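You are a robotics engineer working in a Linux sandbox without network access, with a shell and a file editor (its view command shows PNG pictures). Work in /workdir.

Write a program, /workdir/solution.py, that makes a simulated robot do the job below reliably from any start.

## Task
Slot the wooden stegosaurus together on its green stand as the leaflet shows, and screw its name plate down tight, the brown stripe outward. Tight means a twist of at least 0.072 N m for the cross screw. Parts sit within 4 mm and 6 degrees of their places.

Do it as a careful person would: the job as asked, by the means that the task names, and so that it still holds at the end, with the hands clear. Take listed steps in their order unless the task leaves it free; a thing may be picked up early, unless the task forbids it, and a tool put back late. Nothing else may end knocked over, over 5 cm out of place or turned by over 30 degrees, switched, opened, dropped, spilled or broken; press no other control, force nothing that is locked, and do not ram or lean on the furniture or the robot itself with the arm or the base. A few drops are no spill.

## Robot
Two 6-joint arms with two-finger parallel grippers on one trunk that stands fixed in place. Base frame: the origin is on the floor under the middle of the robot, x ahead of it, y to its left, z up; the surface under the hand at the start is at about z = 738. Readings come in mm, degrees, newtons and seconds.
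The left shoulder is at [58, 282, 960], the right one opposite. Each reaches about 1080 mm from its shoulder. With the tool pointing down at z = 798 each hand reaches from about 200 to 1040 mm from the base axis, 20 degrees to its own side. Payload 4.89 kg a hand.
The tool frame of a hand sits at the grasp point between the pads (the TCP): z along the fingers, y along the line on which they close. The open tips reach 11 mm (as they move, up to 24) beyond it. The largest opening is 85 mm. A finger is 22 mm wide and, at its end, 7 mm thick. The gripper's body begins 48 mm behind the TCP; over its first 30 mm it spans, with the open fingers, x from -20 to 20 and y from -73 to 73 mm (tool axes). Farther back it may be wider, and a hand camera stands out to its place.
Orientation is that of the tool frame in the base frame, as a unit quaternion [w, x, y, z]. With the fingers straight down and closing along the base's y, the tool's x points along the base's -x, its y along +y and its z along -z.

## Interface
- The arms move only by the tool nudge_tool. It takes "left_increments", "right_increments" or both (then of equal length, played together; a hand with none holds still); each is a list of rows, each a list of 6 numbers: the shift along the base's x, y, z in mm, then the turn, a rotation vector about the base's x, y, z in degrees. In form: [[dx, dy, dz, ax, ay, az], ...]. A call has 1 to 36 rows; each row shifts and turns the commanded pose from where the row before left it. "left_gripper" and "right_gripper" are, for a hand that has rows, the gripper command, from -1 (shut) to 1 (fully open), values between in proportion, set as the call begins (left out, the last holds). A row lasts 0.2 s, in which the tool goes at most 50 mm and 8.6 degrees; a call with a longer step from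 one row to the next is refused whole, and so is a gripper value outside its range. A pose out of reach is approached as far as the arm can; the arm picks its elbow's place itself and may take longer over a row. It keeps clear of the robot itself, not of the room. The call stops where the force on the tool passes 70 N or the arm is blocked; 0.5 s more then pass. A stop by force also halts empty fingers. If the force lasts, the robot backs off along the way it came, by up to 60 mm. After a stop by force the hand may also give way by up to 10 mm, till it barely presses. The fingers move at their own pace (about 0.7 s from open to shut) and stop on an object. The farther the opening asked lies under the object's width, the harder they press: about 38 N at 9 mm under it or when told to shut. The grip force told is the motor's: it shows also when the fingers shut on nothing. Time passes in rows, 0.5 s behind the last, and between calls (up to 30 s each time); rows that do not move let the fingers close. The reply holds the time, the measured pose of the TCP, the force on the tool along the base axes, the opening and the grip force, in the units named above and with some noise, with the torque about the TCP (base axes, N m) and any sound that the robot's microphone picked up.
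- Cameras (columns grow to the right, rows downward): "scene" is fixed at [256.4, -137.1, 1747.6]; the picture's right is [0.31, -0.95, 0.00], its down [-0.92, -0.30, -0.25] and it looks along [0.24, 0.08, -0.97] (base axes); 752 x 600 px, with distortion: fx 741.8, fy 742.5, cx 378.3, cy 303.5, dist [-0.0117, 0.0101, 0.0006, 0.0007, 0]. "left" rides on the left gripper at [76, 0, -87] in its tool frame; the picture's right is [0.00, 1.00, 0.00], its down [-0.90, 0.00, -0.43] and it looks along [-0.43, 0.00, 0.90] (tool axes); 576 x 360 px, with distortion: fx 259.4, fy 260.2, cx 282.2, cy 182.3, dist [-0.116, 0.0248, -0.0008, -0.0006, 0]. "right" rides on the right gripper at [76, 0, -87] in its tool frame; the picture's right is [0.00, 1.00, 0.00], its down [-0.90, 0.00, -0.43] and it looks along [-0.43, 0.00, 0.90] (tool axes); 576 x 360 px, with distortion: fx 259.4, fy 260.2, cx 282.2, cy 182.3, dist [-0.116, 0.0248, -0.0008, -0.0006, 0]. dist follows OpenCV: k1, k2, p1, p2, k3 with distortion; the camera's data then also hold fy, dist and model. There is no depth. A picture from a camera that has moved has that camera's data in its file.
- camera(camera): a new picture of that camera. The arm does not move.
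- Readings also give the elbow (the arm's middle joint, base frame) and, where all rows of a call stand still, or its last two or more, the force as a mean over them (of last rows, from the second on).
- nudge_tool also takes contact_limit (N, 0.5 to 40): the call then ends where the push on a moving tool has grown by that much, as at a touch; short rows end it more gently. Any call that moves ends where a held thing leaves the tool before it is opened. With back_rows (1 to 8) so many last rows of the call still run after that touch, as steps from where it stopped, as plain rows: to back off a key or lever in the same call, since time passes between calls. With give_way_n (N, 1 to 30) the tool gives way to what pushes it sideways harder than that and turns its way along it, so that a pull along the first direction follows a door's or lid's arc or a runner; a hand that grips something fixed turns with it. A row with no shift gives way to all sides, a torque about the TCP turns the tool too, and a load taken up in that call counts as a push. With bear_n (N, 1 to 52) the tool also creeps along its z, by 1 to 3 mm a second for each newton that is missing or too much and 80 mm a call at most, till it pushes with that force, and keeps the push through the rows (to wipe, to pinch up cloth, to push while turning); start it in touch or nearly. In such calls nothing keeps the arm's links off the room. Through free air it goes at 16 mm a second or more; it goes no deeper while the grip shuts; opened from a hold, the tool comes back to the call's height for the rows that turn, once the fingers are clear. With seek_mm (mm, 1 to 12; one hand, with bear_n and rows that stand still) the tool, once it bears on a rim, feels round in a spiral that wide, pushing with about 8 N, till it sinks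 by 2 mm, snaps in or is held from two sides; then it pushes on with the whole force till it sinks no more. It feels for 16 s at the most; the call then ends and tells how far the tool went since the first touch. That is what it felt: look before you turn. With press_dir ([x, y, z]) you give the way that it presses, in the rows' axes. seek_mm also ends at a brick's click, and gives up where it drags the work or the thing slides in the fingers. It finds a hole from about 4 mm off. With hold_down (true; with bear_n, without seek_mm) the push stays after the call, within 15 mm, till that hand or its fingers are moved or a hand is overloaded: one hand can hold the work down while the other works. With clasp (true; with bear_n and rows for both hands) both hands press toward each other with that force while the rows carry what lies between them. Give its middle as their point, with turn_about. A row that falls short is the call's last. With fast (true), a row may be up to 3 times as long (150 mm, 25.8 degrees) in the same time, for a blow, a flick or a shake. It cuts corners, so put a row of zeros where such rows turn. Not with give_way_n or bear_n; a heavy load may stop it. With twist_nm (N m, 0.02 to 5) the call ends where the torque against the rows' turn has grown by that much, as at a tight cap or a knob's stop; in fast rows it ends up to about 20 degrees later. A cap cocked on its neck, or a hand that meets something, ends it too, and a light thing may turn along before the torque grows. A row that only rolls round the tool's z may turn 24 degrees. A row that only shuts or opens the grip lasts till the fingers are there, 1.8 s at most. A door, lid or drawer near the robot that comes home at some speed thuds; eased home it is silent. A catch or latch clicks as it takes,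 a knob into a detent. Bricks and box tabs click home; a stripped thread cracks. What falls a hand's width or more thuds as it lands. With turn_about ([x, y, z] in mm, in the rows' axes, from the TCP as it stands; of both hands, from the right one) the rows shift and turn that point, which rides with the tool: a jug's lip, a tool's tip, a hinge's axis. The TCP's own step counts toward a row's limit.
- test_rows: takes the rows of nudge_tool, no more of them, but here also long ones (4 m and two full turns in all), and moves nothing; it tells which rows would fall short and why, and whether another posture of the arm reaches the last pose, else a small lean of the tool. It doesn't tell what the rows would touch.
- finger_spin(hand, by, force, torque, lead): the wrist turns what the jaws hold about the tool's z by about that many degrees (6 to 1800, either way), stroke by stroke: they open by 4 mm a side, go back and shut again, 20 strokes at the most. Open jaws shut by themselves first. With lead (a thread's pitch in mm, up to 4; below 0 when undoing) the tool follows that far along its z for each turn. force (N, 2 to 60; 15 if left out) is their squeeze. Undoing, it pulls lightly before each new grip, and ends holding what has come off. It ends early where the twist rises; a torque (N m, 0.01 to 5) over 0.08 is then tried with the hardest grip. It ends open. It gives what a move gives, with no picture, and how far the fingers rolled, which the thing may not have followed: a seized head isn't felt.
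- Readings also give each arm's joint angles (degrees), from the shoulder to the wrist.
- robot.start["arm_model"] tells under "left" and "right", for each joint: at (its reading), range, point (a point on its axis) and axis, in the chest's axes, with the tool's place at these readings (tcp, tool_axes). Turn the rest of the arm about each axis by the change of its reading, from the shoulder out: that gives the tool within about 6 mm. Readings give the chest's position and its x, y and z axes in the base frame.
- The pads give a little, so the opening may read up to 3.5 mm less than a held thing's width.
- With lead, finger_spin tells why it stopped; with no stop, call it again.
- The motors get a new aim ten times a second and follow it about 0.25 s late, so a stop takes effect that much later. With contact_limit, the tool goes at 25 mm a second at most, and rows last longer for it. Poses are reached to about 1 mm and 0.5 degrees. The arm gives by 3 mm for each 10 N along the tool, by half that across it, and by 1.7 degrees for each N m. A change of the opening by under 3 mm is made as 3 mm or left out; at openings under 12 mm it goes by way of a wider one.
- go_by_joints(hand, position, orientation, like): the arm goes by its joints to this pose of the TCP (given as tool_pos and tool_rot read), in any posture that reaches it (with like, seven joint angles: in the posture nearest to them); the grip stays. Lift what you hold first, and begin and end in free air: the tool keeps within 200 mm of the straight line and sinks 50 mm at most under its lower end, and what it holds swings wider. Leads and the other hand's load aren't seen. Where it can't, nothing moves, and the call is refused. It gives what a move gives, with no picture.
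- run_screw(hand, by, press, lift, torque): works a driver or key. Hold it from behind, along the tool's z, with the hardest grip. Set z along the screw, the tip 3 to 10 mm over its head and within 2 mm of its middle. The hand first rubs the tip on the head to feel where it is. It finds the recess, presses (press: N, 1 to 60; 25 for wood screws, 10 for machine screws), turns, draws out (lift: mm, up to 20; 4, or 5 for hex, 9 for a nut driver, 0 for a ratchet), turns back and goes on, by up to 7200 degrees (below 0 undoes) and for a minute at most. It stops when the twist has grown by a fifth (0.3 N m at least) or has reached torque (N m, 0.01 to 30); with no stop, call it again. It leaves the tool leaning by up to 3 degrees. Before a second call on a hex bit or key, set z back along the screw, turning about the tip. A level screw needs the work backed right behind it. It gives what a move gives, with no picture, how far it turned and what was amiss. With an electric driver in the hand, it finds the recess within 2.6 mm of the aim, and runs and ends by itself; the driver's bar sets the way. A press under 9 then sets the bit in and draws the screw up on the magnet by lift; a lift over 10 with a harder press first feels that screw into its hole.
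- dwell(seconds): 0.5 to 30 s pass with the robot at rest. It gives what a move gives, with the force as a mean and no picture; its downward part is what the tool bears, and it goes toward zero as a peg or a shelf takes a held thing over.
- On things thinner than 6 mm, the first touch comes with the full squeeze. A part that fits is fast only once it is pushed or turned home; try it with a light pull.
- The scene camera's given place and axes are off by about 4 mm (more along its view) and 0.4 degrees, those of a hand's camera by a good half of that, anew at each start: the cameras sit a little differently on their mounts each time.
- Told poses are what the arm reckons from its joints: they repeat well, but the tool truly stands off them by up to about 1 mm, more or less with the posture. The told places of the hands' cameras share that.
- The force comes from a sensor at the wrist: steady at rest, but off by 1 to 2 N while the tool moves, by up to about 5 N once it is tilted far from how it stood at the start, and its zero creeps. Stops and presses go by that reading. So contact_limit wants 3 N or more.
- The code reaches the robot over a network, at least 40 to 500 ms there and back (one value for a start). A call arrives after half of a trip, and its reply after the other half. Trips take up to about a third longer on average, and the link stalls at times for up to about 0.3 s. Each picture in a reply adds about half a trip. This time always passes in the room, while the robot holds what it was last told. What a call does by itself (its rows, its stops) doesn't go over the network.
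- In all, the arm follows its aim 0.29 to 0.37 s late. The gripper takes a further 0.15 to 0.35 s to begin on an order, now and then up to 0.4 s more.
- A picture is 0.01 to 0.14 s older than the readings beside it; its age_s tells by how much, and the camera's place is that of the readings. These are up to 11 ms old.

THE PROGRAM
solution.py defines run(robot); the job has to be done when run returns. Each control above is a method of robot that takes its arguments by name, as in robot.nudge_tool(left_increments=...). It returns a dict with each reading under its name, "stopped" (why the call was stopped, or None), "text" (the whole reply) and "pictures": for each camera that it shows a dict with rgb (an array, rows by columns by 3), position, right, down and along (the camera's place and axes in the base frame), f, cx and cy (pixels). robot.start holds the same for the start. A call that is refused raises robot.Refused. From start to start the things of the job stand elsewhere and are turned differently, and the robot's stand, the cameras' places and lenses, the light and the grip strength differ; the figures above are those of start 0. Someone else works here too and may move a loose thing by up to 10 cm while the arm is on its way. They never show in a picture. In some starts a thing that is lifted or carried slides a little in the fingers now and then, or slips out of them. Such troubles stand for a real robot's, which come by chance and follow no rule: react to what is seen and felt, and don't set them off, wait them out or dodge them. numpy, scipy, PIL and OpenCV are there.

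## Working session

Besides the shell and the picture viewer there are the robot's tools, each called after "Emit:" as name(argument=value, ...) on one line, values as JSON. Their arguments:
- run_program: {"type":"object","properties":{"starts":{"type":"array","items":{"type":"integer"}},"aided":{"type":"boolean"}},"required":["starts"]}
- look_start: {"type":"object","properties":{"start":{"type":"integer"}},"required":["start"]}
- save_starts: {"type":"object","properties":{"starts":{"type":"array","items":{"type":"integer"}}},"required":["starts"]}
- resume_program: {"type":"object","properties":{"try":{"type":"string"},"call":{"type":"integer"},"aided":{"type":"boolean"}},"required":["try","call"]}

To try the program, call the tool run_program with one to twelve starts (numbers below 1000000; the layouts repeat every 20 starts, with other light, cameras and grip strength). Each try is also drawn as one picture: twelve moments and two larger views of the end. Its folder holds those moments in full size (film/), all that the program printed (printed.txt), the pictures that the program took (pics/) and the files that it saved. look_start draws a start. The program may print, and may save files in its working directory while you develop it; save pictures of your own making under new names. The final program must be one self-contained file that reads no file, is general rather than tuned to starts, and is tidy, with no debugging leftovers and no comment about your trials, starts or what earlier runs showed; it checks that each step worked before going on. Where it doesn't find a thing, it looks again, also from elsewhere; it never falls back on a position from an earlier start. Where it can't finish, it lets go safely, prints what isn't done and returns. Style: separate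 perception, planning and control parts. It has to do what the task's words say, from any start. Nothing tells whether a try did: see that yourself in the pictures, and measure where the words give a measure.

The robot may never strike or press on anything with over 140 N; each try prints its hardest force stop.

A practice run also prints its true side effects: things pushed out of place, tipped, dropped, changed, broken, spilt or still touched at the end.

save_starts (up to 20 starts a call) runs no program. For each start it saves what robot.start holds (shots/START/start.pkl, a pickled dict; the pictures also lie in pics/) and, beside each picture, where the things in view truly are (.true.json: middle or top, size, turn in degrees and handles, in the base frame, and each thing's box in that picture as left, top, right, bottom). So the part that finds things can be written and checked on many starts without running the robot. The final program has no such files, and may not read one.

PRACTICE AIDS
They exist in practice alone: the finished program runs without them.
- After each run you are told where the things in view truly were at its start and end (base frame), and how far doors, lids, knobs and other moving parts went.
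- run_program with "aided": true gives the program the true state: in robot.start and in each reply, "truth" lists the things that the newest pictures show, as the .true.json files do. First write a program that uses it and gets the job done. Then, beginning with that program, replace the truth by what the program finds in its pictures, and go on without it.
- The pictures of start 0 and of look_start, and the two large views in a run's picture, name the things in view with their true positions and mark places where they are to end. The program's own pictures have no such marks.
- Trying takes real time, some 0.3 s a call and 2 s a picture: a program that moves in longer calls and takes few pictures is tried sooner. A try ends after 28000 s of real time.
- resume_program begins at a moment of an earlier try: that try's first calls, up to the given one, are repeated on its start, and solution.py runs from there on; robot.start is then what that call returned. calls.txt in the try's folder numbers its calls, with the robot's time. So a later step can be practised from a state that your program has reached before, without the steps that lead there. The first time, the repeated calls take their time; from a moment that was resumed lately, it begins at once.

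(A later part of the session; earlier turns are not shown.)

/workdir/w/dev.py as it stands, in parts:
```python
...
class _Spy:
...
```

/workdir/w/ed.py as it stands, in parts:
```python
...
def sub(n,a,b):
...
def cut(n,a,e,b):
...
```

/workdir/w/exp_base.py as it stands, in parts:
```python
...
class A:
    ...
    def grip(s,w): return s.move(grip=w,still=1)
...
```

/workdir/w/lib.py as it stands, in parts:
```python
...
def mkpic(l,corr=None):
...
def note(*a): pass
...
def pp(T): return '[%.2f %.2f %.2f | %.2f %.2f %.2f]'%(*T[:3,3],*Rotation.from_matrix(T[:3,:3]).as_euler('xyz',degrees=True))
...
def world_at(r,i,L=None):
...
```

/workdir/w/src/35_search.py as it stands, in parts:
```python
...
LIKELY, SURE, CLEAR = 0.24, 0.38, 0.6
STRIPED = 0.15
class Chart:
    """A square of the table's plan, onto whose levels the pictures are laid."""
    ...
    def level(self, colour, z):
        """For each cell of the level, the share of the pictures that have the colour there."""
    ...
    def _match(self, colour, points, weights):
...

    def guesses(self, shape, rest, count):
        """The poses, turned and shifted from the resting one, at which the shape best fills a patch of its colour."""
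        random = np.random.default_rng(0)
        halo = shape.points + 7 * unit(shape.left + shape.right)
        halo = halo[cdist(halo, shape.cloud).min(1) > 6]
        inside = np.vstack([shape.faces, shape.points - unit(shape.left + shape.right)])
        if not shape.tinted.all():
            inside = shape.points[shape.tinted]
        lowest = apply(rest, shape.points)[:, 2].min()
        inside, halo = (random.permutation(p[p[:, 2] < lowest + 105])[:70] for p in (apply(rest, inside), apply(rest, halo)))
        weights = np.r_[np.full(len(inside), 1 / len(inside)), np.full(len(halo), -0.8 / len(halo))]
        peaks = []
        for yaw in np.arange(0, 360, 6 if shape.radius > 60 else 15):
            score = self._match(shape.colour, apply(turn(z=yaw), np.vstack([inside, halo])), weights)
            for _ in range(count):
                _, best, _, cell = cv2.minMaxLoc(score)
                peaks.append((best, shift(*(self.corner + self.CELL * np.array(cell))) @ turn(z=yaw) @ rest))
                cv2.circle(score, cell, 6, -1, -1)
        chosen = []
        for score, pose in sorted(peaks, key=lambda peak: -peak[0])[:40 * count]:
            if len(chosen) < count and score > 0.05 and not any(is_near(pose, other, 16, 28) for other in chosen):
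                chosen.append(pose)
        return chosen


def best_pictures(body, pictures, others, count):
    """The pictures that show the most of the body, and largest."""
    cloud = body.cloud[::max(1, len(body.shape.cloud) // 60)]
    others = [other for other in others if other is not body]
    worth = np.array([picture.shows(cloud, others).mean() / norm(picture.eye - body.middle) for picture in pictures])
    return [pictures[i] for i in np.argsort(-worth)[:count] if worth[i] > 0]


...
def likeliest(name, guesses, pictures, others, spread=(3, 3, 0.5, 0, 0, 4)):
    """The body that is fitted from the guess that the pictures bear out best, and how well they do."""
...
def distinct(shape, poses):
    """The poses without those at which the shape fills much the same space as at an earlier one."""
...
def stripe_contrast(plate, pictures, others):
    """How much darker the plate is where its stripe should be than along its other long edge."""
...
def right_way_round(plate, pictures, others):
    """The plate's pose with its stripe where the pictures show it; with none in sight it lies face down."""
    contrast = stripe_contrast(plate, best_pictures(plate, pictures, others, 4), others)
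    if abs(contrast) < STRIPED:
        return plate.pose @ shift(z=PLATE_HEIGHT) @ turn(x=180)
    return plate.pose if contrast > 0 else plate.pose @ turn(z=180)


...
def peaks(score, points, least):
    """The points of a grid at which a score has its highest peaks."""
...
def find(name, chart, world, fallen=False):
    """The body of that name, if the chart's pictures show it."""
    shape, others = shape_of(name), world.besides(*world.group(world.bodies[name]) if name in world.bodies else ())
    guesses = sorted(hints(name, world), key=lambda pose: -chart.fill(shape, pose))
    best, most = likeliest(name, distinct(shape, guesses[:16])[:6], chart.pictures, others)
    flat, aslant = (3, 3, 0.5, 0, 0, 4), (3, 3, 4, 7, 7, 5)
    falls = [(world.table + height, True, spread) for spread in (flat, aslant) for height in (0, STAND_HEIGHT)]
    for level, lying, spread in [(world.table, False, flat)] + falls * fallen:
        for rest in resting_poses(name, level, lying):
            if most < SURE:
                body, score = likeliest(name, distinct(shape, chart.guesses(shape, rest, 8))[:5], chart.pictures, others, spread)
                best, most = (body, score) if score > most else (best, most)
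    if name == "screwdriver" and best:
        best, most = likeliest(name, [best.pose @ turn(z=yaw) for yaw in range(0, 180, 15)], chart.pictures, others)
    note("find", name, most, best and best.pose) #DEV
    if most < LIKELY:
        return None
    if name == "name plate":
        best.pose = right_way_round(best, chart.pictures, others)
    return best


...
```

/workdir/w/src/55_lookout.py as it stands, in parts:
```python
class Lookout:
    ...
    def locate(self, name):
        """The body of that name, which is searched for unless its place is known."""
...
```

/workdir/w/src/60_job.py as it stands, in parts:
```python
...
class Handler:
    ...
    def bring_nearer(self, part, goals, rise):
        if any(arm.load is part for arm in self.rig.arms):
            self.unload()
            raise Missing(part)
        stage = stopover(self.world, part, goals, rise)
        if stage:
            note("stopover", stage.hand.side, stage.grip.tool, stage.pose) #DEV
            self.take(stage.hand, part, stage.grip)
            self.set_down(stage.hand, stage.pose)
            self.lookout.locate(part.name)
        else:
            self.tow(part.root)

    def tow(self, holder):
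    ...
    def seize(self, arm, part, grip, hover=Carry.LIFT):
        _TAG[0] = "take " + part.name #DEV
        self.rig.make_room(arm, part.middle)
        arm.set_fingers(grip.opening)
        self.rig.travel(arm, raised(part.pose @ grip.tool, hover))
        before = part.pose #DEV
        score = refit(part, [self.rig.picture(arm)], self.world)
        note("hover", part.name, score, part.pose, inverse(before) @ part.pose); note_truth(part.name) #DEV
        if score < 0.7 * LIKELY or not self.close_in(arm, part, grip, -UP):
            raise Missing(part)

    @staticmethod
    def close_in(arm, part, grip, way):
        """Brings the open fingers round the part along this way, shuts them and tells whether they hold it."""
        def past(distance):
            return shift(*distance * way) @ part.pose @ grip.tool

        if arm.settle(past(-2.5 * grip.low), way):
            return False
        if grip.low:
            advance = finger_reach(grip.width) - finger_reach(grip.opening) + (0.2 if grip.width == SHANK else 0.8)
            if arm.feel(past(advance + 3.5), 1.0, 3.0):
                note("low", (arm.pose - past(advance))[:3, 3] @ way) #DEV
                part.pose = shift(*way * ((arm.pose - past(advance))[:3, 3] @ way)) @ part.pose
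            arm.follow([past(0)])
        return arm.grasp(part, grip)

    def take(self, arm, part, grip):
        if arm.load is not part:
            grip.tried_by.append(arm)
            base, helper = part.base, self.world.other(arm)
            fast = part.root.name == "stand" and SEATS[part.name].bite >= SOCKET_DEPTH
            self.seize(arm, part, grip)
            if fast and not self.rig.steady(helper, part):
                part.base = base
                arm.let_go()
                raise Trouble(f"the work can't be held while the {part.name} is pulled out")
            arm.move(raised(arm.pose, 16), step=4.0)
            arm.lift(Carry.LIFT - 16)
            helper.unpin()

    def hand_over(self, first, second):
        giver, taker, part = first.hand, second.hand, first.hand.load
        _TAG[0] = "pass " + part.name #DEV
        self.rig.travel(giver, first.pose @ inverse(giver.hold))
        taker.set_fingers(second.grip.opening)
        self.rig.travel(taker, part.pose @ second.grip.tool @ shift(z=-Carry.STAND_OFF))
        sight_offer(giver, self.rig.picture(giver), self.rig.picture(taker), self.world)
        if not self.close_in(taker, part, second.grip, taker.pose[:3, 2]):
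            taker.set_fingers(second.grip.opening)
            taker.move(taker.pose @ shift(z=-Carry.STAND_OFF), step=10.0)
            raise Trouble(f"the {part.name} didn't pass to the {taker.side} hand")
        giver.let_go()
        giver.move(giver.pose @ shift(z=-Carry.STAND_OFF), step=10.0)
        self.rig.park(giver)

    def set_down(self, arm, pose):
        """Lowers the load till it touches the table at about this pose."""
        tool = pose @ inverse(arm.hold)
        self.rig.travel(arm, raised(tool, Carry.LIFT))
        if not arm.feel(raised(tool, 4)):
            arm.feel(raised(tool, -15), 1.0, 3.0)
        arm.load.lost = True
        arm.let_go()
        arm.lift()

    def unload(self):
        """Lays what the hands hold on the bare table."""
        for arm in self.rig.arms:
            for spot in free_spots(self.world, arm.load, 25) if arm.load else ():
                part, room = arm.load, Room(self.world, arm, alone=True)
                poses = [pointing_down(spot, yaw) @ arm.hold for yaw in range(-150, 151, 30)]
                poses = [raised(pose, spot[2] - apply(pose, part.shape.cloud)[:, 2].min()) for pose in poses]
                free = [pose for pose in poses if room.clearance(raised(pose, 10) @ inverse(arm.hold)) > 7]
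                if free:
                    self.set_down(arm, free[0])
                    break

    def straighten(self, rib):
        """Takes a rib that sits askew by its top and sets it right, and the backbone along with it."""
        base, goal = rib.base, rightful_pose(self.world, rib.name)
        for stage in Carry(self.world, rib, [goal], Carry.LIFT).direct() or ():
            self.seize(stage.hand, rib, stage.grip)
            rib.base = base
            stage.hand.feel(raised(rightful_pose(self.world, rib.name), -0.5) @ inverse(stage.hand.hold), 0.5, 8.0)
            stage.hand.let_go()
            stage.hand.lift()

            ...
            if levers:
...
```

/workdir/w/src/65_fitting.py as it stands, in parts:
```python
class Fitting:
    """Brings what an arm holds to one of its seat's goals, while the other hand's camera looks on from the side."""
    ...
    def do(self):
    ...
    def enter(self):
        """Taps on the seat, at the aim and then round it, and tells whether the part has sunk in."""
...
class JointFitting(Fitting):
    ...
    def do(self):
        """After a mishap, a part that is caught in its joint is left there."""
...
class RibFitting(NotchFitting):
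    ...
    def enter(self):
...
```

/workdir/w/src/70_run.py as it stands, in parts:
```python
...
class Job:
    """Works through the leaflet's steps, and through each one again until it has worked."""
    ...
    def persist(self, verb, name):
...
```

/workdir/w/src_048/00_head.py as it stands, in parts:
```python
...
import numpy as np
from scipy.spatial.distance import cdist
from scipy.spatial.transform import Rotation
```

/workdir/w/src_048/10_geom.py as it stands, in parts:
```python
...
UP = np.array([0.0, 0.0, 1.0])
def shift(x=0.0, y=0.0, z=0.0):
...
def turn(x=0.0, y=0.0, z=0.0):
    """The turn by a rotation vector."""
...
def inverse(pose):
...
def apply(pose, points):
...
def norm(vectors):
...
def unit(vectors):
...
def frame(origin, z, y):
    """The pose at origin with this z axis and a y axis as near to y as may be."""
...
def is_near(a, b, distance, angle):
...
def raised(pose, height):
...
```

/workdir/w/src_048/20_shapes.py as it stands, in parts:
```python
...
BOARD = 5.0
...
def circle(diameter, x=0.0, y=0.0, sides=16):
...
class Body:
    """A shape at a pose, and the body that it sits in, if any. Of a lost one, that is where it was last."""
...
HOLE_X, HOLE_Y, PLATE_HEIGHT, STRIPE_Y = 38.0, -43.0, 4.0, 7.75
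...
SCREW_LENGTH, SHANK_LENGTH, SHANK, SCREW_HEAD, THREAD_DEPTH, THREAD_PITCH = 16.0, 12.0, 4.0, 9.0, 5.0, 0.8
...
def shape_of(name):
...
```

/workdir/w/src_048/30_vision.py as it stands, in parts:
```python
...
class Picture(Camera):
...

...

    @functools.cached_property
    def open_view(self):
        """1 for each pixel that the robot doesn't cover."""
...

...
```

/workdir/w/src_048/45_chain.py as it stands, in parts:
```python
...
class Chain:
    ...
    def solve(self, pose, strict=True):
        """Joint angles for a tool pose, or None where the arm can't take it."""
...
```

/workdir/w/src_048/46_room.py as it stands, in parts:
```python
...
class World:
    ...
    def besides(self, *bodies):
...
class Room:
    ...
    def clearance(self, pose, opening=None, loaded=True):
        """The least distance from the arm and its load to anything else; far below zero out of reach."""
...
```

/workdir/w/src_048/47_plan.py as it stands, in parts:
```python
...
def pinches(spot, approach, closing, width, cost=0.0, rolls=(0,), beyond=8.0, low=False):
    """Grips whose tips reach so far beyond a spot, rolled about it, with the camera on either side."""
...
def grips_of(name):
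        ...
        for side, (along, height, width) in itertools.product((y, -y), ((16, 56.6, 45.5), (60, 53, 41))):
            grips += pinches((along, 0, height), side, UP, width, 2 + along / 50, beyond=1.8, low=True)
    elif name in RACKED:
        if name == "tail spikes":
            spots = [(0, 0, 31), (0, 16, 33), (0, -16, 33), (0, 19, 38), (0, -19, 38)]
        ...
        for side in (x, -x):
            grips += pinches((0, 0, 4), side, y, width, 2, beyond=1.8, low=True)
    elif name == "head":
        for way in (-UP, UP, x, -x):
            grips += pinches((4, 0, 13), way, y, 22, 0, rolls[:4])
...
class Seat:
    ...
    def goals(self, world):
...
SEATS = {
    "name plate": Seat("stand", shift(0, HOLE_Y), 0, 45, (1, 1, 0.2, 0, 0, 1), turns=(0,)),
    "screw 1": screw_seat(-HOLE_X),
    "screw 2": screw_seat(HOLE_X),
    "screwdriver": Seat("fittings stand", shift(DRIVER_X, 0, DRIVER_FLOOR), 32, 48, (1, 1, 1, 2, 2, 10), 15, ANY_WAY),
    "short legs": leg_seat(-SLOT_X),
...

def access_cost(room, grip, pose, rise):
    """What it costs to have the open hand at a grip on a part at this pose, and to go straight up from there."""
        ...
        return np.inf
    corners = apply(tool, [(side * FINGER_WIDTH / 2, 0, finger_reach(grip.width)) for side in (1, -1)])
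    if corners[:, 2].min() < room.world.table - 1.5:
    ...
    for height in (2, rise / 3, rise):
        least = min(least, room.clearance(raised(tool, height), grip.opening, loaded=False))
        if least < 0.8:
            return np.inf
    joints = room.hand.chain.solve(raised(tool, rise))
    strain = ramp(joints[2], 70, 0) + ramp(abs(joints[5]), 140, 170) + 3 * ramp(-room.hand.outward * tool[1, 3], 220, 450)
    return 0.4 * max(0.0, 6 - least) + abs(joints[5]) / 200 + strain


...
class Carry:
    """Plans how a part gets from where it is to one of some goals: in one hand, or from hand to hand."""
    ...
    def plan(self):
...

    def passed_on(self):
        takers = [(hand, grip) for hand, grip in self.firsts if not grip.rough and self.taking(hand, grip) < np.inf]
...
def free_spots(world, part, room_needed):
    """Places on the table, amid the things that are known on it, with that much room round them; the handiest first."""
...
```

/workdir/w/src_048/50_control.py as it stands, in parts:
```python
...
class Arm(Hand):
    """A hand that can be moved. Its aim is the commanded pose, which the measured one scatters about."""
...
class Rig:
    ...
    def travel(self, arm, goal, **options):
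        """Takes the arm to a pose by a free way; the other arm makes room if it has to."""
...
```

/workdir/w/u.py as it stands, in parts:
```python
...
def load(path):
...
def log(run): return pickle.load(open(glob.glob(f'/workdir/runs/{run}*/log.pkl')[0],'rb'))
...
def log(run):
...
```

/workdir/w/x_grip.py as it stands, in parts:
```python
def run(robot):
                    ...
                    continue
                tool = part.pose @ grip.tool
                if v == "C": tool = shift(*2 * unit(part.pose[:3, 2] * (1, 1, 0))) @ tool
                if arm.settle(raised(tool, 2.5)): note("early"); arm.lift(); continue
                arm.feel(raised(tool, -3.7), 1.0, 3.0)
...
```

```bash
cd /workdir/w; cat ed.py; cat dev.py | head -120; cat build.sh; sed -n 1,231p src/50_control.py
```

```text
"""ed helper: sub(file, old, new) ; cut(file, start, end, new) replaces from start up to (not including) end"""
import glob
def _f(n): return glob.glob('/workdir/w/src/%s*'%n)[0] if n[0].isdigit() else '/workdir/w/'+n
def sub(n,a,b):
    s=open(_f(n)).read(); assert s.count(a)==1,(n,a,s.count(a)); open(_f(n),'w').write(s.replace(a,b))
def cut(n,a,e,b):
    s=open(_f(n)).read(); assert s.count(a)==1,(n,a,s.count(a)); i=s.index(a); j=s.index(e,i+1) if e else len(s); open(_f(n),'w').write(s[:i]+b+s[j:])


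# ---- development wrapper ----
import pickle, time, traceback, warnings; warnings.filterwarnings("ignore", "Gimbal")
_LOG = []; _OUT = [None]; _LAST = {}; _TAG = ['']
np.set_printoptions(precision=2, suppress=True, linewidth=170)
def pp(T): return '[%.2f %.2f %.2f | %.2f %.2f %.2f]' % (*T[:3, 3], *Rotation.from_matrix(T[:3, :3]).as_euler('xyz', degrees=True))
def note(*a):
    print('%6.1f c%d p%d' % (_LAST.get('t', 0), _Spy.n, len(_LOG)), *[pp(x) if isinstance(x, np.ndarray) and x.shape == (4, 4) else '%.2f' % x if isinstance(x, float) else x for x in a], file=_OUT[0], flush=True)
_TRUE = {'short legs': 'short leg', 'tall legs': 'tall leg', 'tail spikes': 'tail spike', 'screw 1': 'cross', 'screw 2': 'cross', 'backbone': 'dinosaur backbone'}
def note_truth(*names):
    T = [t for l in _LOG[-2:][::-1] if l['n'] >= _Spy.n - 1 for t in l['truth'] or [] if 'centre' in t]
    S = [t for t in T if t['name'] == 'dinosaur stand']; out = {}
    for t in T:
        if any(_TRUE.get(n, n) in t['name'] for n in names):
            rel = ' rel%s' % apply(inverse(shift(*S[0]['centre']) @ turn(z=S[0]['yaw']) @ shift(z=8)), t['centre']).round() if S and t['name'] != 'dinosaur stand' else ''
            out['%s %s y%d t%d%s' % (t['name'][-9:], np.int32(t['centre']), t['yaw'], t['tilt'], rel)] = 1
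    if out: note('   TRUTH', '; '.join(out))
class _Spy:
    n = 0; world = None
    def __init__(s, r): s.r = r; s.start = r.start; s.Refused = r.Refused; _LAST.update({k: v for k, v in r.start.items() if k not in ('pictures', 'truth', 'arm_model')})
    def __getattr__(s, name):
        def f(**k):
            d = getattr(s.r, name)(**k); _Spy.n += 1
            if name == 'camera':
                w = _Spy.world; pic = dict(d['pictures'][k['camera']])
                pic['rgb'] = cv2.imencode('.png', np.asarray(pic['rgb'], np.uint8))[1]
                _LOG.append(dict(tag=_TAG[0], h=k['camera'], pic=pic, st=dict(_LAST), truth=d.get('truth'), n=_Spy.n,
                                 corr={h.side: h.correction.copy() for h in w.hands} if w else None, table=w.table if w else None,
                                 bodies={n: b.pose.copy() for n, b in w.bodies.items()} if w else None,
                                 loads={h.side: (h.load.name, h.hold.copy()) for h in w.hands if h.load}, bench=w.bench, bases={n: b.base and b.base.name for n, b in w.bodies.items()}))
            elif 't' in d:
                _LAST.update({k: v for k, v in d.items() if k not in ('pictures', 'truth', 'text')})
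                h = k.get('hand') or ('left' if 'left_increments' in k else 'right')
                print('c%d' % _Spy.n, name, h, {a: np.round(np.sum(b, 0), 1).tolist() + [len(b)] if 'incr' in a else b for a, b in k.items()}, d[h + '_tool_pos'], d[h + '_contact_force'], d[h + '_torque'], d[h + '_width'], d['stopped'], d.get('heard'), file=open('calls.log', 'a'))
                ex = [l[:200] for l in d['text'].split('\n') if not l.startswith(('t:', 'left_', 'right_', 'chest', 'stops so')) and 'joints allow' not in l and 'as was asked' not in l]
                if ex: note('   >', name, {a: b for a, b in k.items() if 'incr' not in a}, ex)
            return d
        return f
def restore(robot, run, i):
    l = pickle.load(open('/workdir/runs/%s/log.pkl' % run, 'rb'))[i]
    st = pickle.load(open('/workdir/runs/%s/start.pkl' % run, 'rb')); robot.start = st; pickle.dump(st, open('start.pkl', 'wb'))
    rig = Rig(robot); w = rig.world; w.table = l['table']
    for n, T in l['bodies'].items(): w.bodies[n] = Body(n, shape_of(n), T)
    for n, b in l['bases'].items(): w.bodies[n].base = w.bodies.get(b)
    w.fence_off(); now = robot.dwell(seconds=0.5)
    for a in rig.arms:
        a.correction = l['corr'][a.side]
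        if a.side in l['loads']: a.load, a.hold = w.bodies[l['loads'][a.side][0]], l['loads'][a.side][1]; a.gripped = a.hold
        a.read(now); a.aim = a.pose
    return rig
_run = run
_World = World
class World(_World):
    def __init__(s, *a): super().__init__(*a); _Spy.world = s
def run(robot):
    _OUT[0] = open('out.txt', 'w'); t = time.process_time()
    pickle.dump(dict(robot.start), open('start.pkl', 'wb'))
    try: _run(_Spy(robot))
    except Exception:
        note(traceback.format_exc()); print(traceback.format_exc()[-100:])
    finally:
        note('cpu', time.process_time() - t); pickle.dump(_LOG, open('log.pkl', 'wb'))
#!/bin/bash
# build.sh final | build.sh dev [extra.py]   (lines ending in "#DEV" exist only in dev builds)
cd /workdir/w
if [ "$1" = final ]; then cat src/*.py | grep -v '#DEV$' > ../solution.py; else cat src/*.py $2 dev.py > ../solution.py; fi
python -c "import ast;ast.parse(open('/workdir/solution.py').read())"; wc -l ../solution.py


# ======================================================================================
# Control: moving the arms
# ======================================================================================

class Trouble(Exception):
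    """A step didn't work out."""


class Missing(Trouble):
    """A thing isn't where it was taken to be."""

    def __init__(self, body):
        super().__init__(f"the {body.name} isn't where it was")
        body.lost = True


class Arm(Hand):
    """A hand that can be moved. Its aim is the commanded pose, which the measured one scatters about."""

    GIVE = 0.4

    def __init__(self, side, robot):
        super().__init__(side, robot.start)
        self.robot, self.partner = robot, None
        self.aim, self.ordered, self.retreat = self.pose, self.width, []

    @property
    def pinning(self):
        """Whether the hand holds something down; it then knows its retreat."""
        return bool(self.retreat)

    def call(self, control, **arguments):
        try:
            reply = getattr(self.robot, control)(**arguments)
        except self.robot.Refused as refusal:
            raise Trouble(f"{control} was refused: {refusal}") from refusal
        self.read(reply)
        self.aim, self.retreat = self.pose, []
        for arm in (self, self.partner):
            load, stopped = arm.load, reply["stopped"] or ""
            if load and (reply[f"{arm.side}_width"] < 1.5 or ("left the tool" in stopped and f"{arm.partner.side} hand" not in stopped)):
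                arm.read(reply)
                arm.load = arm.hold = arm.bound = None
                raise Missing(load)
        return reply

    def play(self, rows, opening=None, **options):
        """Plays rows of increments, and tells why they were stopped, or None."""
        if opening is not None:
            self.ordered = opening
            options[f"{self.side}_gripper"] = float(np.clip(2 * opening / FULL_OPENING - 1, -1, 1))
        rows = np.array(rows, float).tolist()
        for first in range(0, len(rows), 36):
            stopped = self.call("nudge_tool", **{f"{self.side}_increments": rows[first:first + 36]}, **options)["stopped"]
            if stopped:
                return stopped
        return None

    def follow(self, corners, step=42.0, **options):
        """Goes through these poses on straight lines, and tells why it was stopped, or None."""
        poses = [self.aim]
        for corner in corners:
            if len(poses) == 1 or max(gap(poses[-1], corner)) > 0.01:
                poses += self.chain.way(poses[-1], corner, step, 8.0)
        told = [pose @ inverse(self.offset) for pose in poses]
        rows = [np.r_[b[:3, 3] - a[:3, 3], rotation_between(a, b)] for a, b in zip(told, told[1:])]
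        stopped = self.play(rows + [np.zeros(6)] * (len(rows) > 1), **options)
        reached = min(poses, key=lambda pose: sum(gap(pose, self.pose))) if stopped else poses[-1]
        if is_near(reached, self.pose, 1.5, 0.8):
            self.aim = blend(reached, self.pose, 0.25)
        elif not stopped and norm(self.force) > 4:
            self.aim = reached
        return stopped

    def move(self, *corners, **options):
        """Goes through free air."""
        stopped = self.follow(corners, **options)
        if stopped or not is_near(self.pose, corners[-1], 8, 4):
            raise Trouble(f"the {self.side} arm didn't get there ({stopped or 'it fell short'})")

    def lift(self, height=Carry.LIFT):
        self.move(raised(self.pose, height), step=10.0)

    def weigh(self):
        aim = self.aim
        self.call("dwell", seconds=0.8)
        self.aim = aim
        return self.force

    def set_fingers(self, opening):
        if max(abs(opening - self.width), abs(opening - self.ordered)) > 1.5:
            aim = self.aim
            if not self.play([np.zeros(6)], opening):
                self.aim = aim

    def feel(self, goal, step=5.0, limit=4.0):
        """Goes gently toward the goal, and tells whether a touch ended that."""
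        return bool(self.follow([goal], step, contact_limit=limit))

    def settle(self, goal, way=-UP):
        """Gets in line with the goal and comes to it along this way; tells whether a touch ended that."""
        left = (goal[:3, 3] - self.pose[:3, 3]) @ way
        return self.feel(shift(*(-0.7 * left * way)) @ goal) or self.feel(goal, 3.0)

    def bear(self, force, stroke=np.zeros(3), **options):
        """Pushes down with that force, and meanwhile slides by the stroke."""
        aim = shift(*stroke) @ self.aim
        if not self.play([np.r_[stroke / 3, 0, 0, 0]] * 3 + [np.zeros(6)] * 3, bear_n=force, press_dir=[0, 0, -1], **options):
            self.aim = raised(aim, self.pose[2, 3] - aim[2, 3] - self.GIVE * self.force[2])

    def unpin(self):
        if self.pinning:
            self.move(*self.retreat, step=10.0)

    def grasp(self, part, grip):
        """Shuts the fingers, which square the part between them, and tells whether they hold it."""
        if grip.low and grip.width > 15:
            self.set_fingers(grip.width - 2)
        self.set_fingers(0)
        note("grasp", part.name, self.width, grip.width, self.force) #DEV
        if not grip.holds_at(self.width):
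            return False
        miss = inverse(part.pose @ grip.tool) @ self.pose
        self.hold = inverse(grip.tool @ shift(miss[0, 3], 0, miss[2, 3]) @ turn(y=rotation_between(np.eye(4), miss)[1]))
        self.load, self.gripped, part.pose, part.base = part, self.hold, self.pose @ self.hold, None
        return True

    def let_go(self, room=13.0):
        self.load = self.hold = self.bound = None
        self.set_fingers(self.width + room)


class Rig:
    """Both arms in their world."""

    def __init__(self, robot):
        self.robot = robot
        self.arms = left, right = Arm("left", robot), Arm("right", robot)
        left.partner, right.partner = right, left
        self.world = World(self.arms)

    def picture(self, arm):
        data = self.robot.camera(camera=arm.side)["pictures"][arm.side]
        return Picture(data, arm.correction, arm.screens(self.world.other(arm)))

    def free_arms(self):
        return [arm for arm in self.arms if not arm.load]

    def make_room(self, arm, place):
        """Parks the other arm if it is near a place where this one has to work."""
        other = self.world.other(arm)
        if other.outward * (other.pose[1, 3] - place[1]) < 330:
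            self.park(other)

    def step_out(self, arm):
        """Takes a hand from under or behind the other arm, and tells whether it was there."""
        way = Room(self.world, arm).way_out()
        if way:
            arm.move(*way)
        return bool(way)

    def park(self, arm, far=False):
        """Takes the arm out of the other one's way."""
        goal = self.world.parking(arm, far)
        while gap(arm.pose, goal)[0] > 20 and gap(arm.pose, self.world.parking(arm, far=True))[0] > 20:
            route = Room(self.world, arm).route(goal)
            if route:
                arm.move(*route)
            elif not self.step_out(arm):
                raise Trouble(f"the {arm.side} arm has no way out")

    def travel(self, arm, goal, **options):
        """Takes the arm to a pose by a free way; the other arm makes room if it has to."""
        route = Room(self.world, arm).route(goal)
        if not route and self.step_out(arm):
            route = Room(self.world, arm).route(goal)
        for far in (False, True):
            if not route:
                self.park(self.world.other(arm), far)
                route = Room(self.world, arm).route(goal)
        if not route:
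            raise Trouble(f"the {arm.side} arm has no free way")
        arm.move(*route, **options)

    def look(self, arm, points, stations, **options):
        """A list with a picture of the points from one of the stations; empty where none can be had."""
        goal = Room(self.world, arm).viewpoint(np.atleast_2d(points), stations, **options)
        if goal is None and self.step_out(arm):
            goal = Room(self.world, arm).viewpoint(np.atleast_2d(points), stations, **options)
        if goal is None:
            return []
        with contextlib.suppress(Trouble):
            self.travel(arm, goal)
        return [self.picture(arm)] if is_near(arm.pose, goal, 60, 15) else []

    def bear_on(self, arm, part, force):
        """Sets the shut fingers on top of a part, where they go on pushing; tells whether they do."""
        arm.set_fingers(0)
        self.step_out(arm)
        room = Room(self.world, arm)
        for entry, pose in itertools.islice(pressing_ways(room, part), 40):
            if room.route(entry):
                self.travel(arm, entry)
                if not arm.feel(pose) and arm.feel(raised(pose, -26), 1.2, 4.0):
                    arm.bear(force, hold_down=True)
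                    arm.retreat = [raised(arm.pose, 10), entry]
                else:
                    arm.move(raised(arm.pose, 10), entry, step=10.0)
                note("bear", part.name, arm.side, inverse(part.pose) @ pose @ shift(z=24), arm.pose[:3, 3] - pose[:3, 3], arm.force) #DEV
                break
        return arm.pinning

    def steady(self, arm, part):
        """Has the arm hold the work down against a push or a pull on the part, and tells whether it does."""
        anchors = [self.world.bodies[name] for name in ANCHORS.get(part.name, ("stand",)) if not arm.load]
        return arm.pinning or any(self.bear_on(arm, anchor, 18.0) for anchor in anchors)

    def back_off(self):
        """After a mishap, takes the hands up from what they are at."""
        for arm in self.arms:
            arm.bound = None
            with contextlib.suppress(Trouble):
                arm.unpin()
                if not arm.load and 1.5 < arm.width < FULL_OPENING - 13:
                    arm.let_go()
                room = Room(self.world, arm)
                if room.clearance(arm.pose) < Room.MARGIN:
                    ways = [raised(arm.pose, 30), arm.pose @ shift(z=-30), raised(arm.pose, 15)]
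                    arm.feel(next((pose for pose in ways if room.clearance(pose) > -3), ways[0]), 4.0, 15.0)
```

```bash
cd /workdir/w; cat > e1.py <<'EOF'
from ed import *
cut('35','    def guesses(self, shape, rest, count):','def best_pictures','''    @staticmethod
    def _probes(shape, rest):
        """Some points in a shape at this pose and some just outside it, with the weights that their colour has."""
        random = np.random.default_rng(0)
        halo = shape.points + 7 * unit(shape.left + shape.right)
        halo = halo[cdist(halo, shape.cloud).min(1) > 6]
        inside = np.vstack([shape.faces, shape.points - unit(shape.left + shape.right)])
        if not shape.tinted.all():
            inside = shape.points[shape.tinted]
        lowest = apply(rest, shape.points)[:, 2].min()
        inside, halo = (random.permutation(p[p[:, 2] < lowest + 105])[:70] for p in (apply(rest, inside), apply(rest, halo)))
        return np.vstack([inside, halo]), np.r_[np.full(len(inside), 1 / len(inside)), np.full(len(halo), -0.8 / len(halo))]

    @staticmethod
    def _best(scored, count):
        """Of pairs of a score and a pose, the best poses that lie well apart."""
        chosen = []
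        for score, pose in sorted(scored, key=lambda pair: -pair[0])[:40 * count]:
            if len(chosen) < count and score > 0.05 and not any(is_near(pose, other, 16, 28) for other in chosen):
                chosen.append(pose)
        return chosen

    def guesses(self, shape, rest, count):
        """The poses, turned and shifted from the resting one, at which the shape best fills a patch of its colour."""
        (points, weights), peaks = self._probes(shape, rest), []
        for yaw in np.arange(0, 360, 6 if shape.radius > 60 else 15):
            score = self._match(shape.colour, apply(turn(z=yaw), points), weights)
            for _ in range(count):
                _, best, _, cell = cv2.minMaxLoc(score)
                peaks.append((best, shift(*(self.corner + self.CELL * np.array(cell))) @ turn(z=yaw) @ rest))
                cv2.circle(score, cell, 6, -1, -1)
        return self._best(peaks, count)

    def _volume(self, colour, table, others):
        """The levels from just under the table upward, indexed by x, y and z, and the place of their first cell.

        What the table and the other bodies of that colour take up counts against a thing.
        """
        origin = np.r_[self.corner, 4 * round(table / 4) - 8]
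        volume = np.dstack([self.level(colour, origin[2] + z).T for z in range(0, 190, 4)])
        for other in (other for other in others if other.shape.colour == colour):
            taken = np.zeros(volume.shape, bool)
            taken[self._cells(other.cloud, origin, volume)] = True
            volume[ndimage.binary_dilation(taken, iterations=3)] = 0
        volume = ndimage.gaussian_filter(volume, 0.7, mode="constant")
        volume[:, :, 0] = -1
        return volume, origin

    def _cells(self, points, origin, volume):
        cells = np.int32(np.rint((points - origin) / (self.CELL, self.CELL, 4)))
        return tuple(np.moveaxis(np.clip(cells, 0, np.array(volume.shape) - 1), -1, 0))

    def tumbles(self, shape, table, others, count):
        """The poses, at any height and any way up, at which the shape best fills a patch of its colour."""
        def scores_of(turns, places):
            values = volume[self._cells(points @ turns.transpose(0, 2, 1) + places[:, None], origin, volume)]
            return np.where(weights > 0, values, np.maximum(values, 0)) @ weights

        def random_turns(number, spread):
            return Rotation.from_rotvec(random.normal(0, spread, (number, 3)), degrees=True).as_matrix()

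        random, (volume, origin) = np.random.default_rng(0), self._volume(shape.colour, table, others)
        points, weights = self._probes(shape, shift(*-shape.middle))
        odds = np.maximum(volume.ravel(), 1e-3).astype(float) ** 4
        seeds = np.transpose(np.unravel_index(random.choice(len(odds), 12000, p=odds / odds.sum()), volume.shape))
        turns = random_turns(len(seeds), 200)
        places = origin + seeds * (self.CELL, self.CELL, 4) - np.einsum("nij,nj->ni", turns, random.choice(points[weights > 0], len(seeds)))
        scores = scores_of(turns, places)
        for number, step in zip(np.geomspace(1500, 300, 60).astype(int), np.geomspace(5, 1, 60)):
            kept = np.argsort(-scores)[:number]
            turns, places, scores = turns[kept], places[kept], scores[kept]
            trial = random_turns(number, 130 * step / shape.radius) @ turns, places + random.normal(0, step, (number, 3))
            trial_scores = scores_of(*trial)
            better = trial_scores > scores
            turns[better], places[better], scores[better] = trial[0][better], trial[1][better], trial_scores[better]
        poses = [frame(place, axes[:, 2], axes[:, 1]) @ shift(*-shape.middle) for place, axes in zip(places, turns)]
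        return self._best(zip(scores, poses), count)


''')
sub('00','from scipy.spatial.distance','from scipy import ndimage\nfrom scipy.spatial.distance')
EOF
python e1.py; cat > t50.py <<'EOF'
from lib import *
import time
L=log('048_start91');w=world_at('048_start91',98,L);n='orange rib';sh=shape_of(n)
for idx in ([96,97,98],range(99,109),range(109,119),range(119,129),[96,107,126],[107,126,127]):
    P=[mkpic(L[i]) for i in idx];t=time.time()
    ch=Chart(P,(570,-245),130);others=w.besides(w.bodies[n])
    G=ch.tumbles(sh,w.table,others,12);t1=time.time()-t
    G=distinct(sh,G)[:6]
    for g in G[:3]: print('   ',apply(g,sh.middle),g[:3,2],g[:3,0])
    b,s=likeliest(n,G,P,others,(3,3,4,7,7,5));print(idx,s,b and b.middle,b and b.pose[:3,2],t1,time.time()-t)
EOF
python t50.py
```

```text
    [ 569.04 -255.53  775.34] [-0.22 -0.74 -0.63] [ 0.97 -0.22 -0.08]
    [ 566.39 -251.99  791.18] [ 0.32 -0.    0.95] [-0.94 -0.14  0.31]
    [ 562.95 -265.28  789.03] [0.31 0.8  0.52] [ 0.88 -0.45  0.16]
[96, 97, 98] 0.6010016630628653 [ 568.3  -258.78  776.53] [-0.2  -0.83 -0.53] 0.5558431148529053 1.1114885807037354
    [ 568.22 -260.27  770.8 ] [-0.11 -0.84 -0.54] [ 0.92 -0.29  0.26]
    [ 568.08 -253.93  782.96] [-0.05 -0.79 -0.61] [ 0.96 -0.21  0.19]
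    [ 569.96 -273.11  762.16] [-0.2  -0.93 -0.3 ] [ 0.86 -0.31  0.4 ]
range(99, 109) 0.48198713288552614 [ 568.58 -258.73  776.74] [-0.19 -0.82 -0.53] 0.5312027931213379 1.763504981994629
    [ 569.49 -262.34  767.3 ] [-0.08 -0.87 -0.49] [ 0.92 -0.26  0.31]
    [ 568.29 -256.83  779.86] [-0.12 -0.82 -0.57] [ 0.96 -0.24  0.16]
    [ 568.49 -256.09  773.61] [-0.   -0.87 -0.48] [-0.92  0.19 -0.34]
range(109, 119) 0.47651887010549177 [ 568.3  -258.47  776.91] [-0.19 -0.83 -0.53] 0.5983479022979736 1.6074767112731934
    [ 570.33 -257.22  771.63] [-0.16 -0.8  -0.58] [ 0.97 -0.23  0.05]
    [ 570.94 -253.35  784.62] [-0.13 -0.83 -0.54] [-0.98  0.18 -0.03]
    [ 570.13 -248.31  788.27] [-0.14 -0.77 -0.62] [ 0.98 -0.18  0.01]
range(119, 129) 0.49676546430723806 [ 568.68 -258.48  777.06] [-0.2  -0.83 -0.53] 0.5492780208587646 1.597775936126709
    [ 568.52 -256.12  777.27] [-0.06 -0.74 -0.67] [ 0.95 -0.25  0.19]
    [ 570.63 -261.67  769.57] [-0.15 -0.84 -0.53] [ 0.98 -0.17 -0.  ]
    [ 574.9  -249.94  762.59] [-0.17 -0.96 -0.23] [-0.84  0.26 -0.48]
[96, 107, 126] 0.5561900471889897 [ 568.43 -258.77  776.81] [-0.19 -0.83 -0.53] 0.496140718460083 1.0859651565551758
    [ 569.79 -255.01  781.09] [-0.17 -0.76 -0.62] [ 0.97 -0.24  0.03]
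    [ 569.61 -262.    773.41] [-0.17 -0.8  -0.57] [-0.98  0.2   0.02]
    [ 572.51 -257.17  768.84] [-0.24 -0.86 -0.46] [ 0.96 -0.26 -0.01]
[107, 126, 127] 0.5672591122294411 [ 568.59 -258.76  776.8 ] [-0.2  -0.83 -0.53] 0.468259334564209 1.137641191482544
```

```bash
cd /workdir/w; cat > e1.py <<'EOF'
from ed import *
sub('35','''    if name == "screwdriver" and best:
''','''    if fallen and most < SURE + 0.1:
        body, score = likeliest(name, distinct(shape, chart.tumbles(shape, world.table, others, 16))[:8], chart.pictures, others, aslant)
        note("tumbled", name, score, most, body and body.pose) #DEV
        best, most = (body, score) if score > max(most, LIKELY) + 0.06 else (best, most)
    if name == "screwdriver" and best:
''')
sub('35','''    contrast = stripe_contrast(plate, best_pictures(plate, pictures, others, 4), others)
    if abs(contrast) < STRIPED:
        return plate.pose @ shift(z=PLATE_HEIGHT) @ turn(x=180)
''','''    flip = shift(z=PLATE_HEIGHT) @ turn(x=180)
    plate = Body(plate.name, plate.shape, plate.pose if plate.pose[2, 2] > 0 else plate.pose @ flip)
    contrast = stripe_contrast(plate, best_pictures(plate, pictures, others, 4), others)
    if abs(contrast) < STRIPED:
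        return plate.pose @ flip
''')
sub('47','''@functools.cache
def grips_of(name):''','''def rim_pinches(shape, normal):
    """Grips on a flat part from its sides and from below, for when it has fallen and leans on something."""
    grips = []
    for angle in range(70, 300, 20):
        way = turn(*normal * angle)[:3, :3] @ -UP
        depths = shape.points @ way
        grips += pinches(shape.points[depths < depths.min() + 3].mean(0), way, normal, BOARD, 3, beyond=14)
    return grips


@functools.cache
def grips_of(name):''')
sub('47','''            grips += pinches((along, 0, height), side, UP, width, 2 + along / 50, beyond=1.8, low=True)
''','''            grips += pinches((along, 0, height), side, UP, width, 2 + along / 50, beyond=1.8, low=True)
        grips += rim_pinches(shape, y)
''')
sub('47','''            grips += pinches((0, 0, 4), side, y, width, 2, beyond=1.8, low=True)
''','''            grips += pinches((0, 0, 4), side, y, width, 2, beyond=1.8, low=True)
        grips += rim_pinches(shape, x)
''')
cut('47','def access_cost(','    corners = apply(tool','''def poised(tool, height):
    """The pose that much higher from which the open fingers come down to this one without drifting toward either pad."""
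    way = UP - tool[2, 1] * tool[:3, 1]
    return shift(*height * way / way[2]) @ tool


def access_cost(room, grip, pose, rise):
    """What it costs to have the open hand at a grip on a part at this pose, and to go up from there."""
    tool = pose @ grip.tool
    if tool[2, 2] > (-0.9 if grip.low and grip.width == SHANK else -0.66):
        return np.inf
''')
sub('47','''        least = min(least, room.clearance(raised(tool, height), grip.opening, loaded=False))''','''        least = min(least, room.clearance(poised(tool, height), grip.opening, loaded=False))''')
sub('47','''    joints = room.hand.chain.solve(raised(tool, rise))
    strain''','''    joints = room.hand.chain.solve(poised(tool, rise))
    strain''')
sub('60','''        self.rig.travel(arm, raised(part.pose @ grip.tool, hover))
''','''        tool = part.pose @ grip.tool
        self.rig.travel(arm, poised(tool, hover))
''')
sub('60','''not self.close_in(arm, part, grip, -UP):''','''not self.close_in(arm, part, grip, unit((tool - poised(tool, 1))[:3, 3])):''')
EOF
python e1.py; cat > t51.py <<'EOF'
from lib import *
import time
L=log('048_start91');w=world_at('048_start91',98,L);n='orange rib';sh=shape_of(n)
P=[mkpic(L[i]) for i in (96,97,98)];t=time.time()
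b=find(n,Chart(P,(581,-155),220),w,True);print(b.middle,time.time()-t)
part=w.enter(b);seat=SEATS[n]
def show(plan): return plan and [(s.hand.side,pp(s.grip.tool)) for s in plan]
print(show(Carry(w,part,seat.goals(w),seat.rise).plan()),time.time()-t)
P=[mkpic(L[i]) for i in range(99,109)];t=time.time()
b=find(n,Chart(P,w.bodies['stand'].middle,480),w,True);print(b.middle,time.time()-t)
rng=np.random.default_rng(0)
spot=free_spots(w,part,60)[0];print(spot)
for n in ('orange rib','blue rib','tail spikes'):
  seat=SEATS[n];part=w.bodies[n];keep=part.pose
  for tau in (0,30,55,70):
    r=''
    for phi in (30,60,90,120,150,180):
      for k in range(2):
        T=turn(z=rng.uniform(0,360))@turn(y=tau)@turn(x=phi);T=shift(*spot)@shift(*-apply(T,part.shape.middle)[:2],-apply(T,part.shape.points)[:,2].min())@T
        part.pose=T;p=Carry(w,part,seat.goals(w),seat.rise).plan();r+=str(len(p)) if p else '-'
      r+=' '
    print(n,tau,r,flush=True)
  part.pose=keep
EOF
time python t51.py
```

```text
[ 568.27 -258.82  776.54] 4.855846166610718
[('right', '[0.00 36.08 -5.72 | 0.00 -50.00 90.00]'), ('left', '[0.00 0.00 101.42 | 180.00 0.00 90.00]')] 8.939014911651611
[ 568.58 -258.69  776.78] 9.623323202133179
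[416.3   63.52 747.57]
orange rib 0 11 11 11 22 22 -- 
orange rib 30 11 12 22 22 22 -- 
orange rib 55 -- -- -- -2 22 22 
orange rib 70 -2 22 -2 22 22 22 
blue rib 0 11 12 22 22 22 -- 
blue rib 30 11 22 22 22 2- -- 
blue rib 55 -2 -- -- 22 22 22 
blue rib 70 22 22 22 22 22 22 
tail spikes 0 11 11 12 22 22 -- 
tail spikes 30 11 12 22 22 2- -2 
tail spikes 55 -- -- 22 22 22 22 
tail spikes 70 22 22 22 22 22 22 
real	6m43.755s
user	6m49.344s
sys	0m0.737s
```

```bash
cd /workdir/w; grep -l "left the tool" ../runs/0[2-4]*/out.txt | while read f; do awk -v f=$(basename $(dirname $f)) '/ grasp /{g=$1; n=$5" "$6} /> .*left the tool/{printf "%s %s after %.0f s  %s\n", f, n, $1-g, $5}' $f; done; sed -n 1,140p src/65_fitting.py
```

```text
030_start44 screw 1 after 8 s  nudge_tool
031_start6 screw 1 after 29 s  nudge_tool
032_start45 name plate after 1 s  nudge_tool
035_start21 name plate after 1 s  nudge_tool
038_start50 tail spikes after 16 s  nudge_tool
039_start60 screw 2 after 7 s  nudge_tool
039_start61 name plate after 1 s  nudge_tool
039_start61 screw 2 after 7 s  nudge_tool
040_start61 yellow rib after 3 s  nudge_tool
040_start67 screw 1 after 1 s  nudge_tool
040_start67 screwdriver 34.40 after 331 s  nudge_tool
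040_start67 screwdriver 26.00 after 4 s  nudge_tool
042_start82 screw 1 after 2 s  nudge_tool
042_start82 screw 1 after 2 s  nudge_tool
042_start87 screw 2 after 2 s  nudge_tool
044_start73 screw 1 after 1 s  nudge_tool
045_start107 screw 2 after 1 s  nudge_tool
045_start66 screw 2 after 1 s  nudge_tool
045_start66 screw 2 after 1 s  nudge_tool
045_start66 screw 2 after 1 s  nudge_tool
045_start77 name plate after 8 s  nudge_tool
046_start107  after 621 s  nudge_tool
046_start66  after 606 s  nudge_tool
046_start78  after 170 s  nudge_tool
048_start83 screw 1 after 1 s  nudge_tool
048_start83 screw 1 after 1 s  nudge_tool
048_start86 screw 2 after 3 s  nudge_tool
048_start86 screwdriver 31.60 after 365 s  nudge_tool
048_start91 orange rib after 6 s  nudge_tool


class Fitting:
    """Brings what an arm holds to one of its seat's goals, while the other hand's camera looks on from the side."""

    TAPS = spiral(0.8, 9)
    FINGER_ROOM = 13.0

    def __init__(self, rig, arm, seat, goal):
        self.rig, self.world, self.arm, self.seat, self.part = rig, rig.world, arm, seat, arm.load
        self.base, self.helper = self.world.bodies[seat.base], self.world.other(arm)
        self.place = inverse(self.base.pose) @ goal
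        self.mates = [self.world.bodies[name] for name in seat.mates]
        self.attempt, self.free_force, self.post = 0, np.zeros(3), None

    def goal(self, height=0.0):
        return self.base.pose @ self.place @ shift(z=height)

    def tool(self, height, offset=np.eye(4)):
        return self.goal(height) @ offset @ inverse(self.arm.hold)

    def miss(self, point=(0, 0, 0)):
        """How far a point of the part is from where it belongs, in the part's axes."""
        return apply(inverse(self.goal()) @ self.part.pose, point) - point

    @property
    def levers(self):
        """Whether a push may lever the backbone off the legs."""
        return self.part.name in OVERHANGING and not self.helper.pinning

    def state(self, what): note("  ", what, inverse(self.goal()) @ self.part.pose, self.arm.force - self.free_force) #DEV
    def do(self):
        self.approach()
        for self.attempt in range(3):
            self.hover(self.seat.depth + 5)
            if self.enter() and self.press():
                self.release()
                return
            self.draw_out(self.seat.depth + 5)
            self.let_up()
        raise Trouble(f"the {self.part.name} didn't go in")

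    def approach(self):
        _TAG[0] = "put " + self.part.name #DEV
        self.rig.travel(self.arm, self.tool(self.seat.rise))
        self.arm.bound = self.tool(0)
        self.sight(self.watch())

    def watch(self):
        """Posts the other hand where it sees the part and its joint; gives its picture, if any, in a list."""
        cloud = self.part.shape.cloud
        joint = cloud[np.abs(cloud[:, 2] - self.seat.joint) < 14]
        points = apply(self.goal(self.seat.depth + 6), np.vstack([p[::max(1, len(p) // 25)] for p in (cloud, joint)]))
        closing, distance = bearing(self.arm.pose[:3, 1]), max(160.0, 0.85 * norm(np.ptp(points, axis=0)))
        stations = [(closing + side + swing, elevation, distance * scale)
                    for swings, scale in (((0, 20, -20), 1), ((0, 20, -20), 1.35), ((40, -40, 60, -60), 1.2))
                    for elevation in (28, 42) for swing in swings for side in (0, 180)]
        self.helper.set_fingers(FULL_OPENING)
        watching = self.rig.look(self.helper, points, stations, subject=self.part)
        self.post = self.helper.pose if watching else None
        return watching

    def pictures(self, watching=None):
        posted = self.post is not None and is_near(self.helper.pose, self.post, 5, 2)
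        return [self.rig.picture(self.arm)], watching or ([self.rig.picture(self.helper)] if posted else [])

    def sight(self, watching=None):
        own, watching = self.pictures(watching)
        sight_in(self.arm, own, watching, self.base.root, self.mates, self.world)
        if evidence(self.base.root, own + watching, self.world.besides()) < LIKELY:
            raise Missing(self.base.root)

    def hover(self, height):
        self.arm.feel(self.tool(height), 2.0)
        self.sight()
        self.free_force = self.arm.weigh()

    def hold_down(self):
        return self.rig.steady(self.helper, self.part)

    def brace(self):
        """Gets ready for a pull on the part."""
        self.hold_down()

    def let_up(self):
        if self.helper.pinning:
            self.helper.unpin()
            self.watch()

    def draw_out(self, height):
        """Lifts the part. Where a tight fit takes the stand along, the other hand has to hold that down."""
        engaged = self.arm.pose
        free = raised(engaged, max(0.0, height - self.miss()[2]))
        self.arm.follow([free], 2.0)
        if self.base.root.name == "stand" and not self.helper.pinning and self.arm.weigh()[2] < self.free_force[2] - 0.9:
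            note("hangs", self.free_force, self.arm.force) #DEV
            self.arm.feel(engaged, 2.0, 6.0)
            self.brace()
            self.arm.follow([free], 2.0)
            self.let_up()
            self.sight()

    def is_in(self):
        if self.levers:
            self.sight()
        return self.miss()[2] < self.seat.bite - 2.2

    def enter(self):
        """Taps on the seat, at the aim and then round it, and tells whether the part has sunk in."""
        for aside in self.TAPS:
            if self.miss()[2] < self.seat.depth + 2:
                self.draw_out(self.seat.depth + 3)
            self.tap(aside, 5.0)
            if self.is_in():
                return True
        return False

    def line_up(self, height, aside=(0, 0)):
        """Lowers the part to that height, over again till it gets there in line: going on down, the arm then stays so."""
        goal = raised(self.goal(self.seat.bite) @ shift(*aside), height - self.seat.bite)
        for _ in range(5):
            self.arm.aim, tool = self.arm.pose, goal @ inverse(self.arm.hold)
            touched = self.arm.follow([raised(tool, 2.5), tool], 1.3, contact_limit=5.0)
            if touched or norm((apply(self.part.pose, self.seat.joint * UP) - apply(goal, self.seat.joint * UP))[:2]) < 0.35:
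                break
        self.state("lined %d" % _) #DEV

    def tap(self, aside, force):
        lowest, force = (self.seat.bite - 4.5, 5.0) if self.levers else (self.seat.bite - 8, force)
        self.line_up(self.seat.depth + 3, aside)
        self.arm.feel(raised(self.arm.aim, lowest - self.miss()[2]), 0.9, force)
        self.state("tap") #DEV

    def press(self):
        """Pushes the part home, rocking it if it binds, and tells whether it went."""
        force = 5.0 if self.levers else 9.0
        for rock in (0, 1.2, -1.2):
            pose = self.part.pose @ about((0, 0, self.seat.joint), turn(rock, rock))
            self.arm.feel(raised(pose, -self.miss()[2] - Arm.GIVE * force) @ inverse(self.arm.hold), 0.8, force)
            self.state("pressed") #DEV
```

```bash
cd /workdir/w; cat > e1.py <<'EOF'
from ed import *
sub('47','''            grips += pinches((0, 0, 4), side, y, width, 2, beyond=1.8, low=True)
''','''            grips += pinches((0, 0, 4), side, y, width, 2, (0, 18, 34), beyond=1.8, low=True)
''')
sub('47','''side, UP, width, 2 + along / 50, beyond=1.8, low=True)''','''side, UP, width, 2 + along / 50, (0, 18), beyond=1.8, low=True)''')
sub('47','''    def passed_on(self):''','''    def any_hold(self):
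        """The hand and the grip with which the part is best taken, whatever comes after; or None."""
        hand, grip = min(self.firsts, key=lambda option: option[1].cost + self.taking(*option))
        return (hand, grip) if self.taking(hand, grip) < np.inf else None

    def passed_on(self):''')
sub('60','''            self.lookout.locate(part.name)
        else:
            self.tow(part.root)
''','''        elif part.base:
            self.tow(part.root)
        elif hold := Carry(self.world, part, goals, rise).any_hold():
            note("any hold", hold[0].side, hold[1].tool) #DEV
            self.take(hold[0], part, hold[1])
            self.unload()
        self.lookout.locate(part.name)
''')
EOF
python e1.py; cat > x_drop.py <<'EOF'


_rng = np.random.default_rng()
_budget = {}
_play = Arm.play
def _drop(s):
    name = s.load.name; _budget[name] = np.inf
    note("DROP", name, s.load.pose, inverse(_Spy.world.bodies["stand"].pose) @ s.load.pose)
    _play(s, [np.zeros(6)] * 4, s.width + 12); _play(s, [np.zeros(6)] * 2, 0); _play(s, [np.zeros(6)] * 4)
def _play2(s, rows, opening=None, **o):
    if s.load and s.load.name in _DROPPED and opening is None:
        name = s.load.name; _budget.setdefault(name, _rng.uniform(60, 560))
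        run = np.cumsum(norm(np.array(rows)[:, :3]))
        if run[-1] > _budget[name]:
            k = int(np.argmax(run > _budget[name])) + 1
            _play(s, rows[:k], **o); _drop(s); rows = list(rows[k:]) + [np.zeros(6)]
        _budget[name] -= run[-1]
    return _play(s, rows, opening, **o)
Arm.play = _play2
_app = Fitting.approach
def _app2(s):
    _app(s)
    if s.part.name in _DROPPED and _budget.get(s.part.name, 0) < 1e6: _drop(s.arm)
Fitting.approach = _app2
_DROPPED = Job.WOODWORK
def run(robot):
    j = Job(robot); j.ATTEMPTS = 4
    for verb, name in [("survey", "kit"), ("reach", "backbone")] + [("fit", n) for n in Job.WOODWORK]:
        if not j.persist(verb, name):
            note("FAILED", name)
            if name in ("short legs", "tall legs", "backbone"): break
    j.steps = []; j.do()
EOF
./build.sh dev x_drop.py
```

```text
3238 ../solution.py
```

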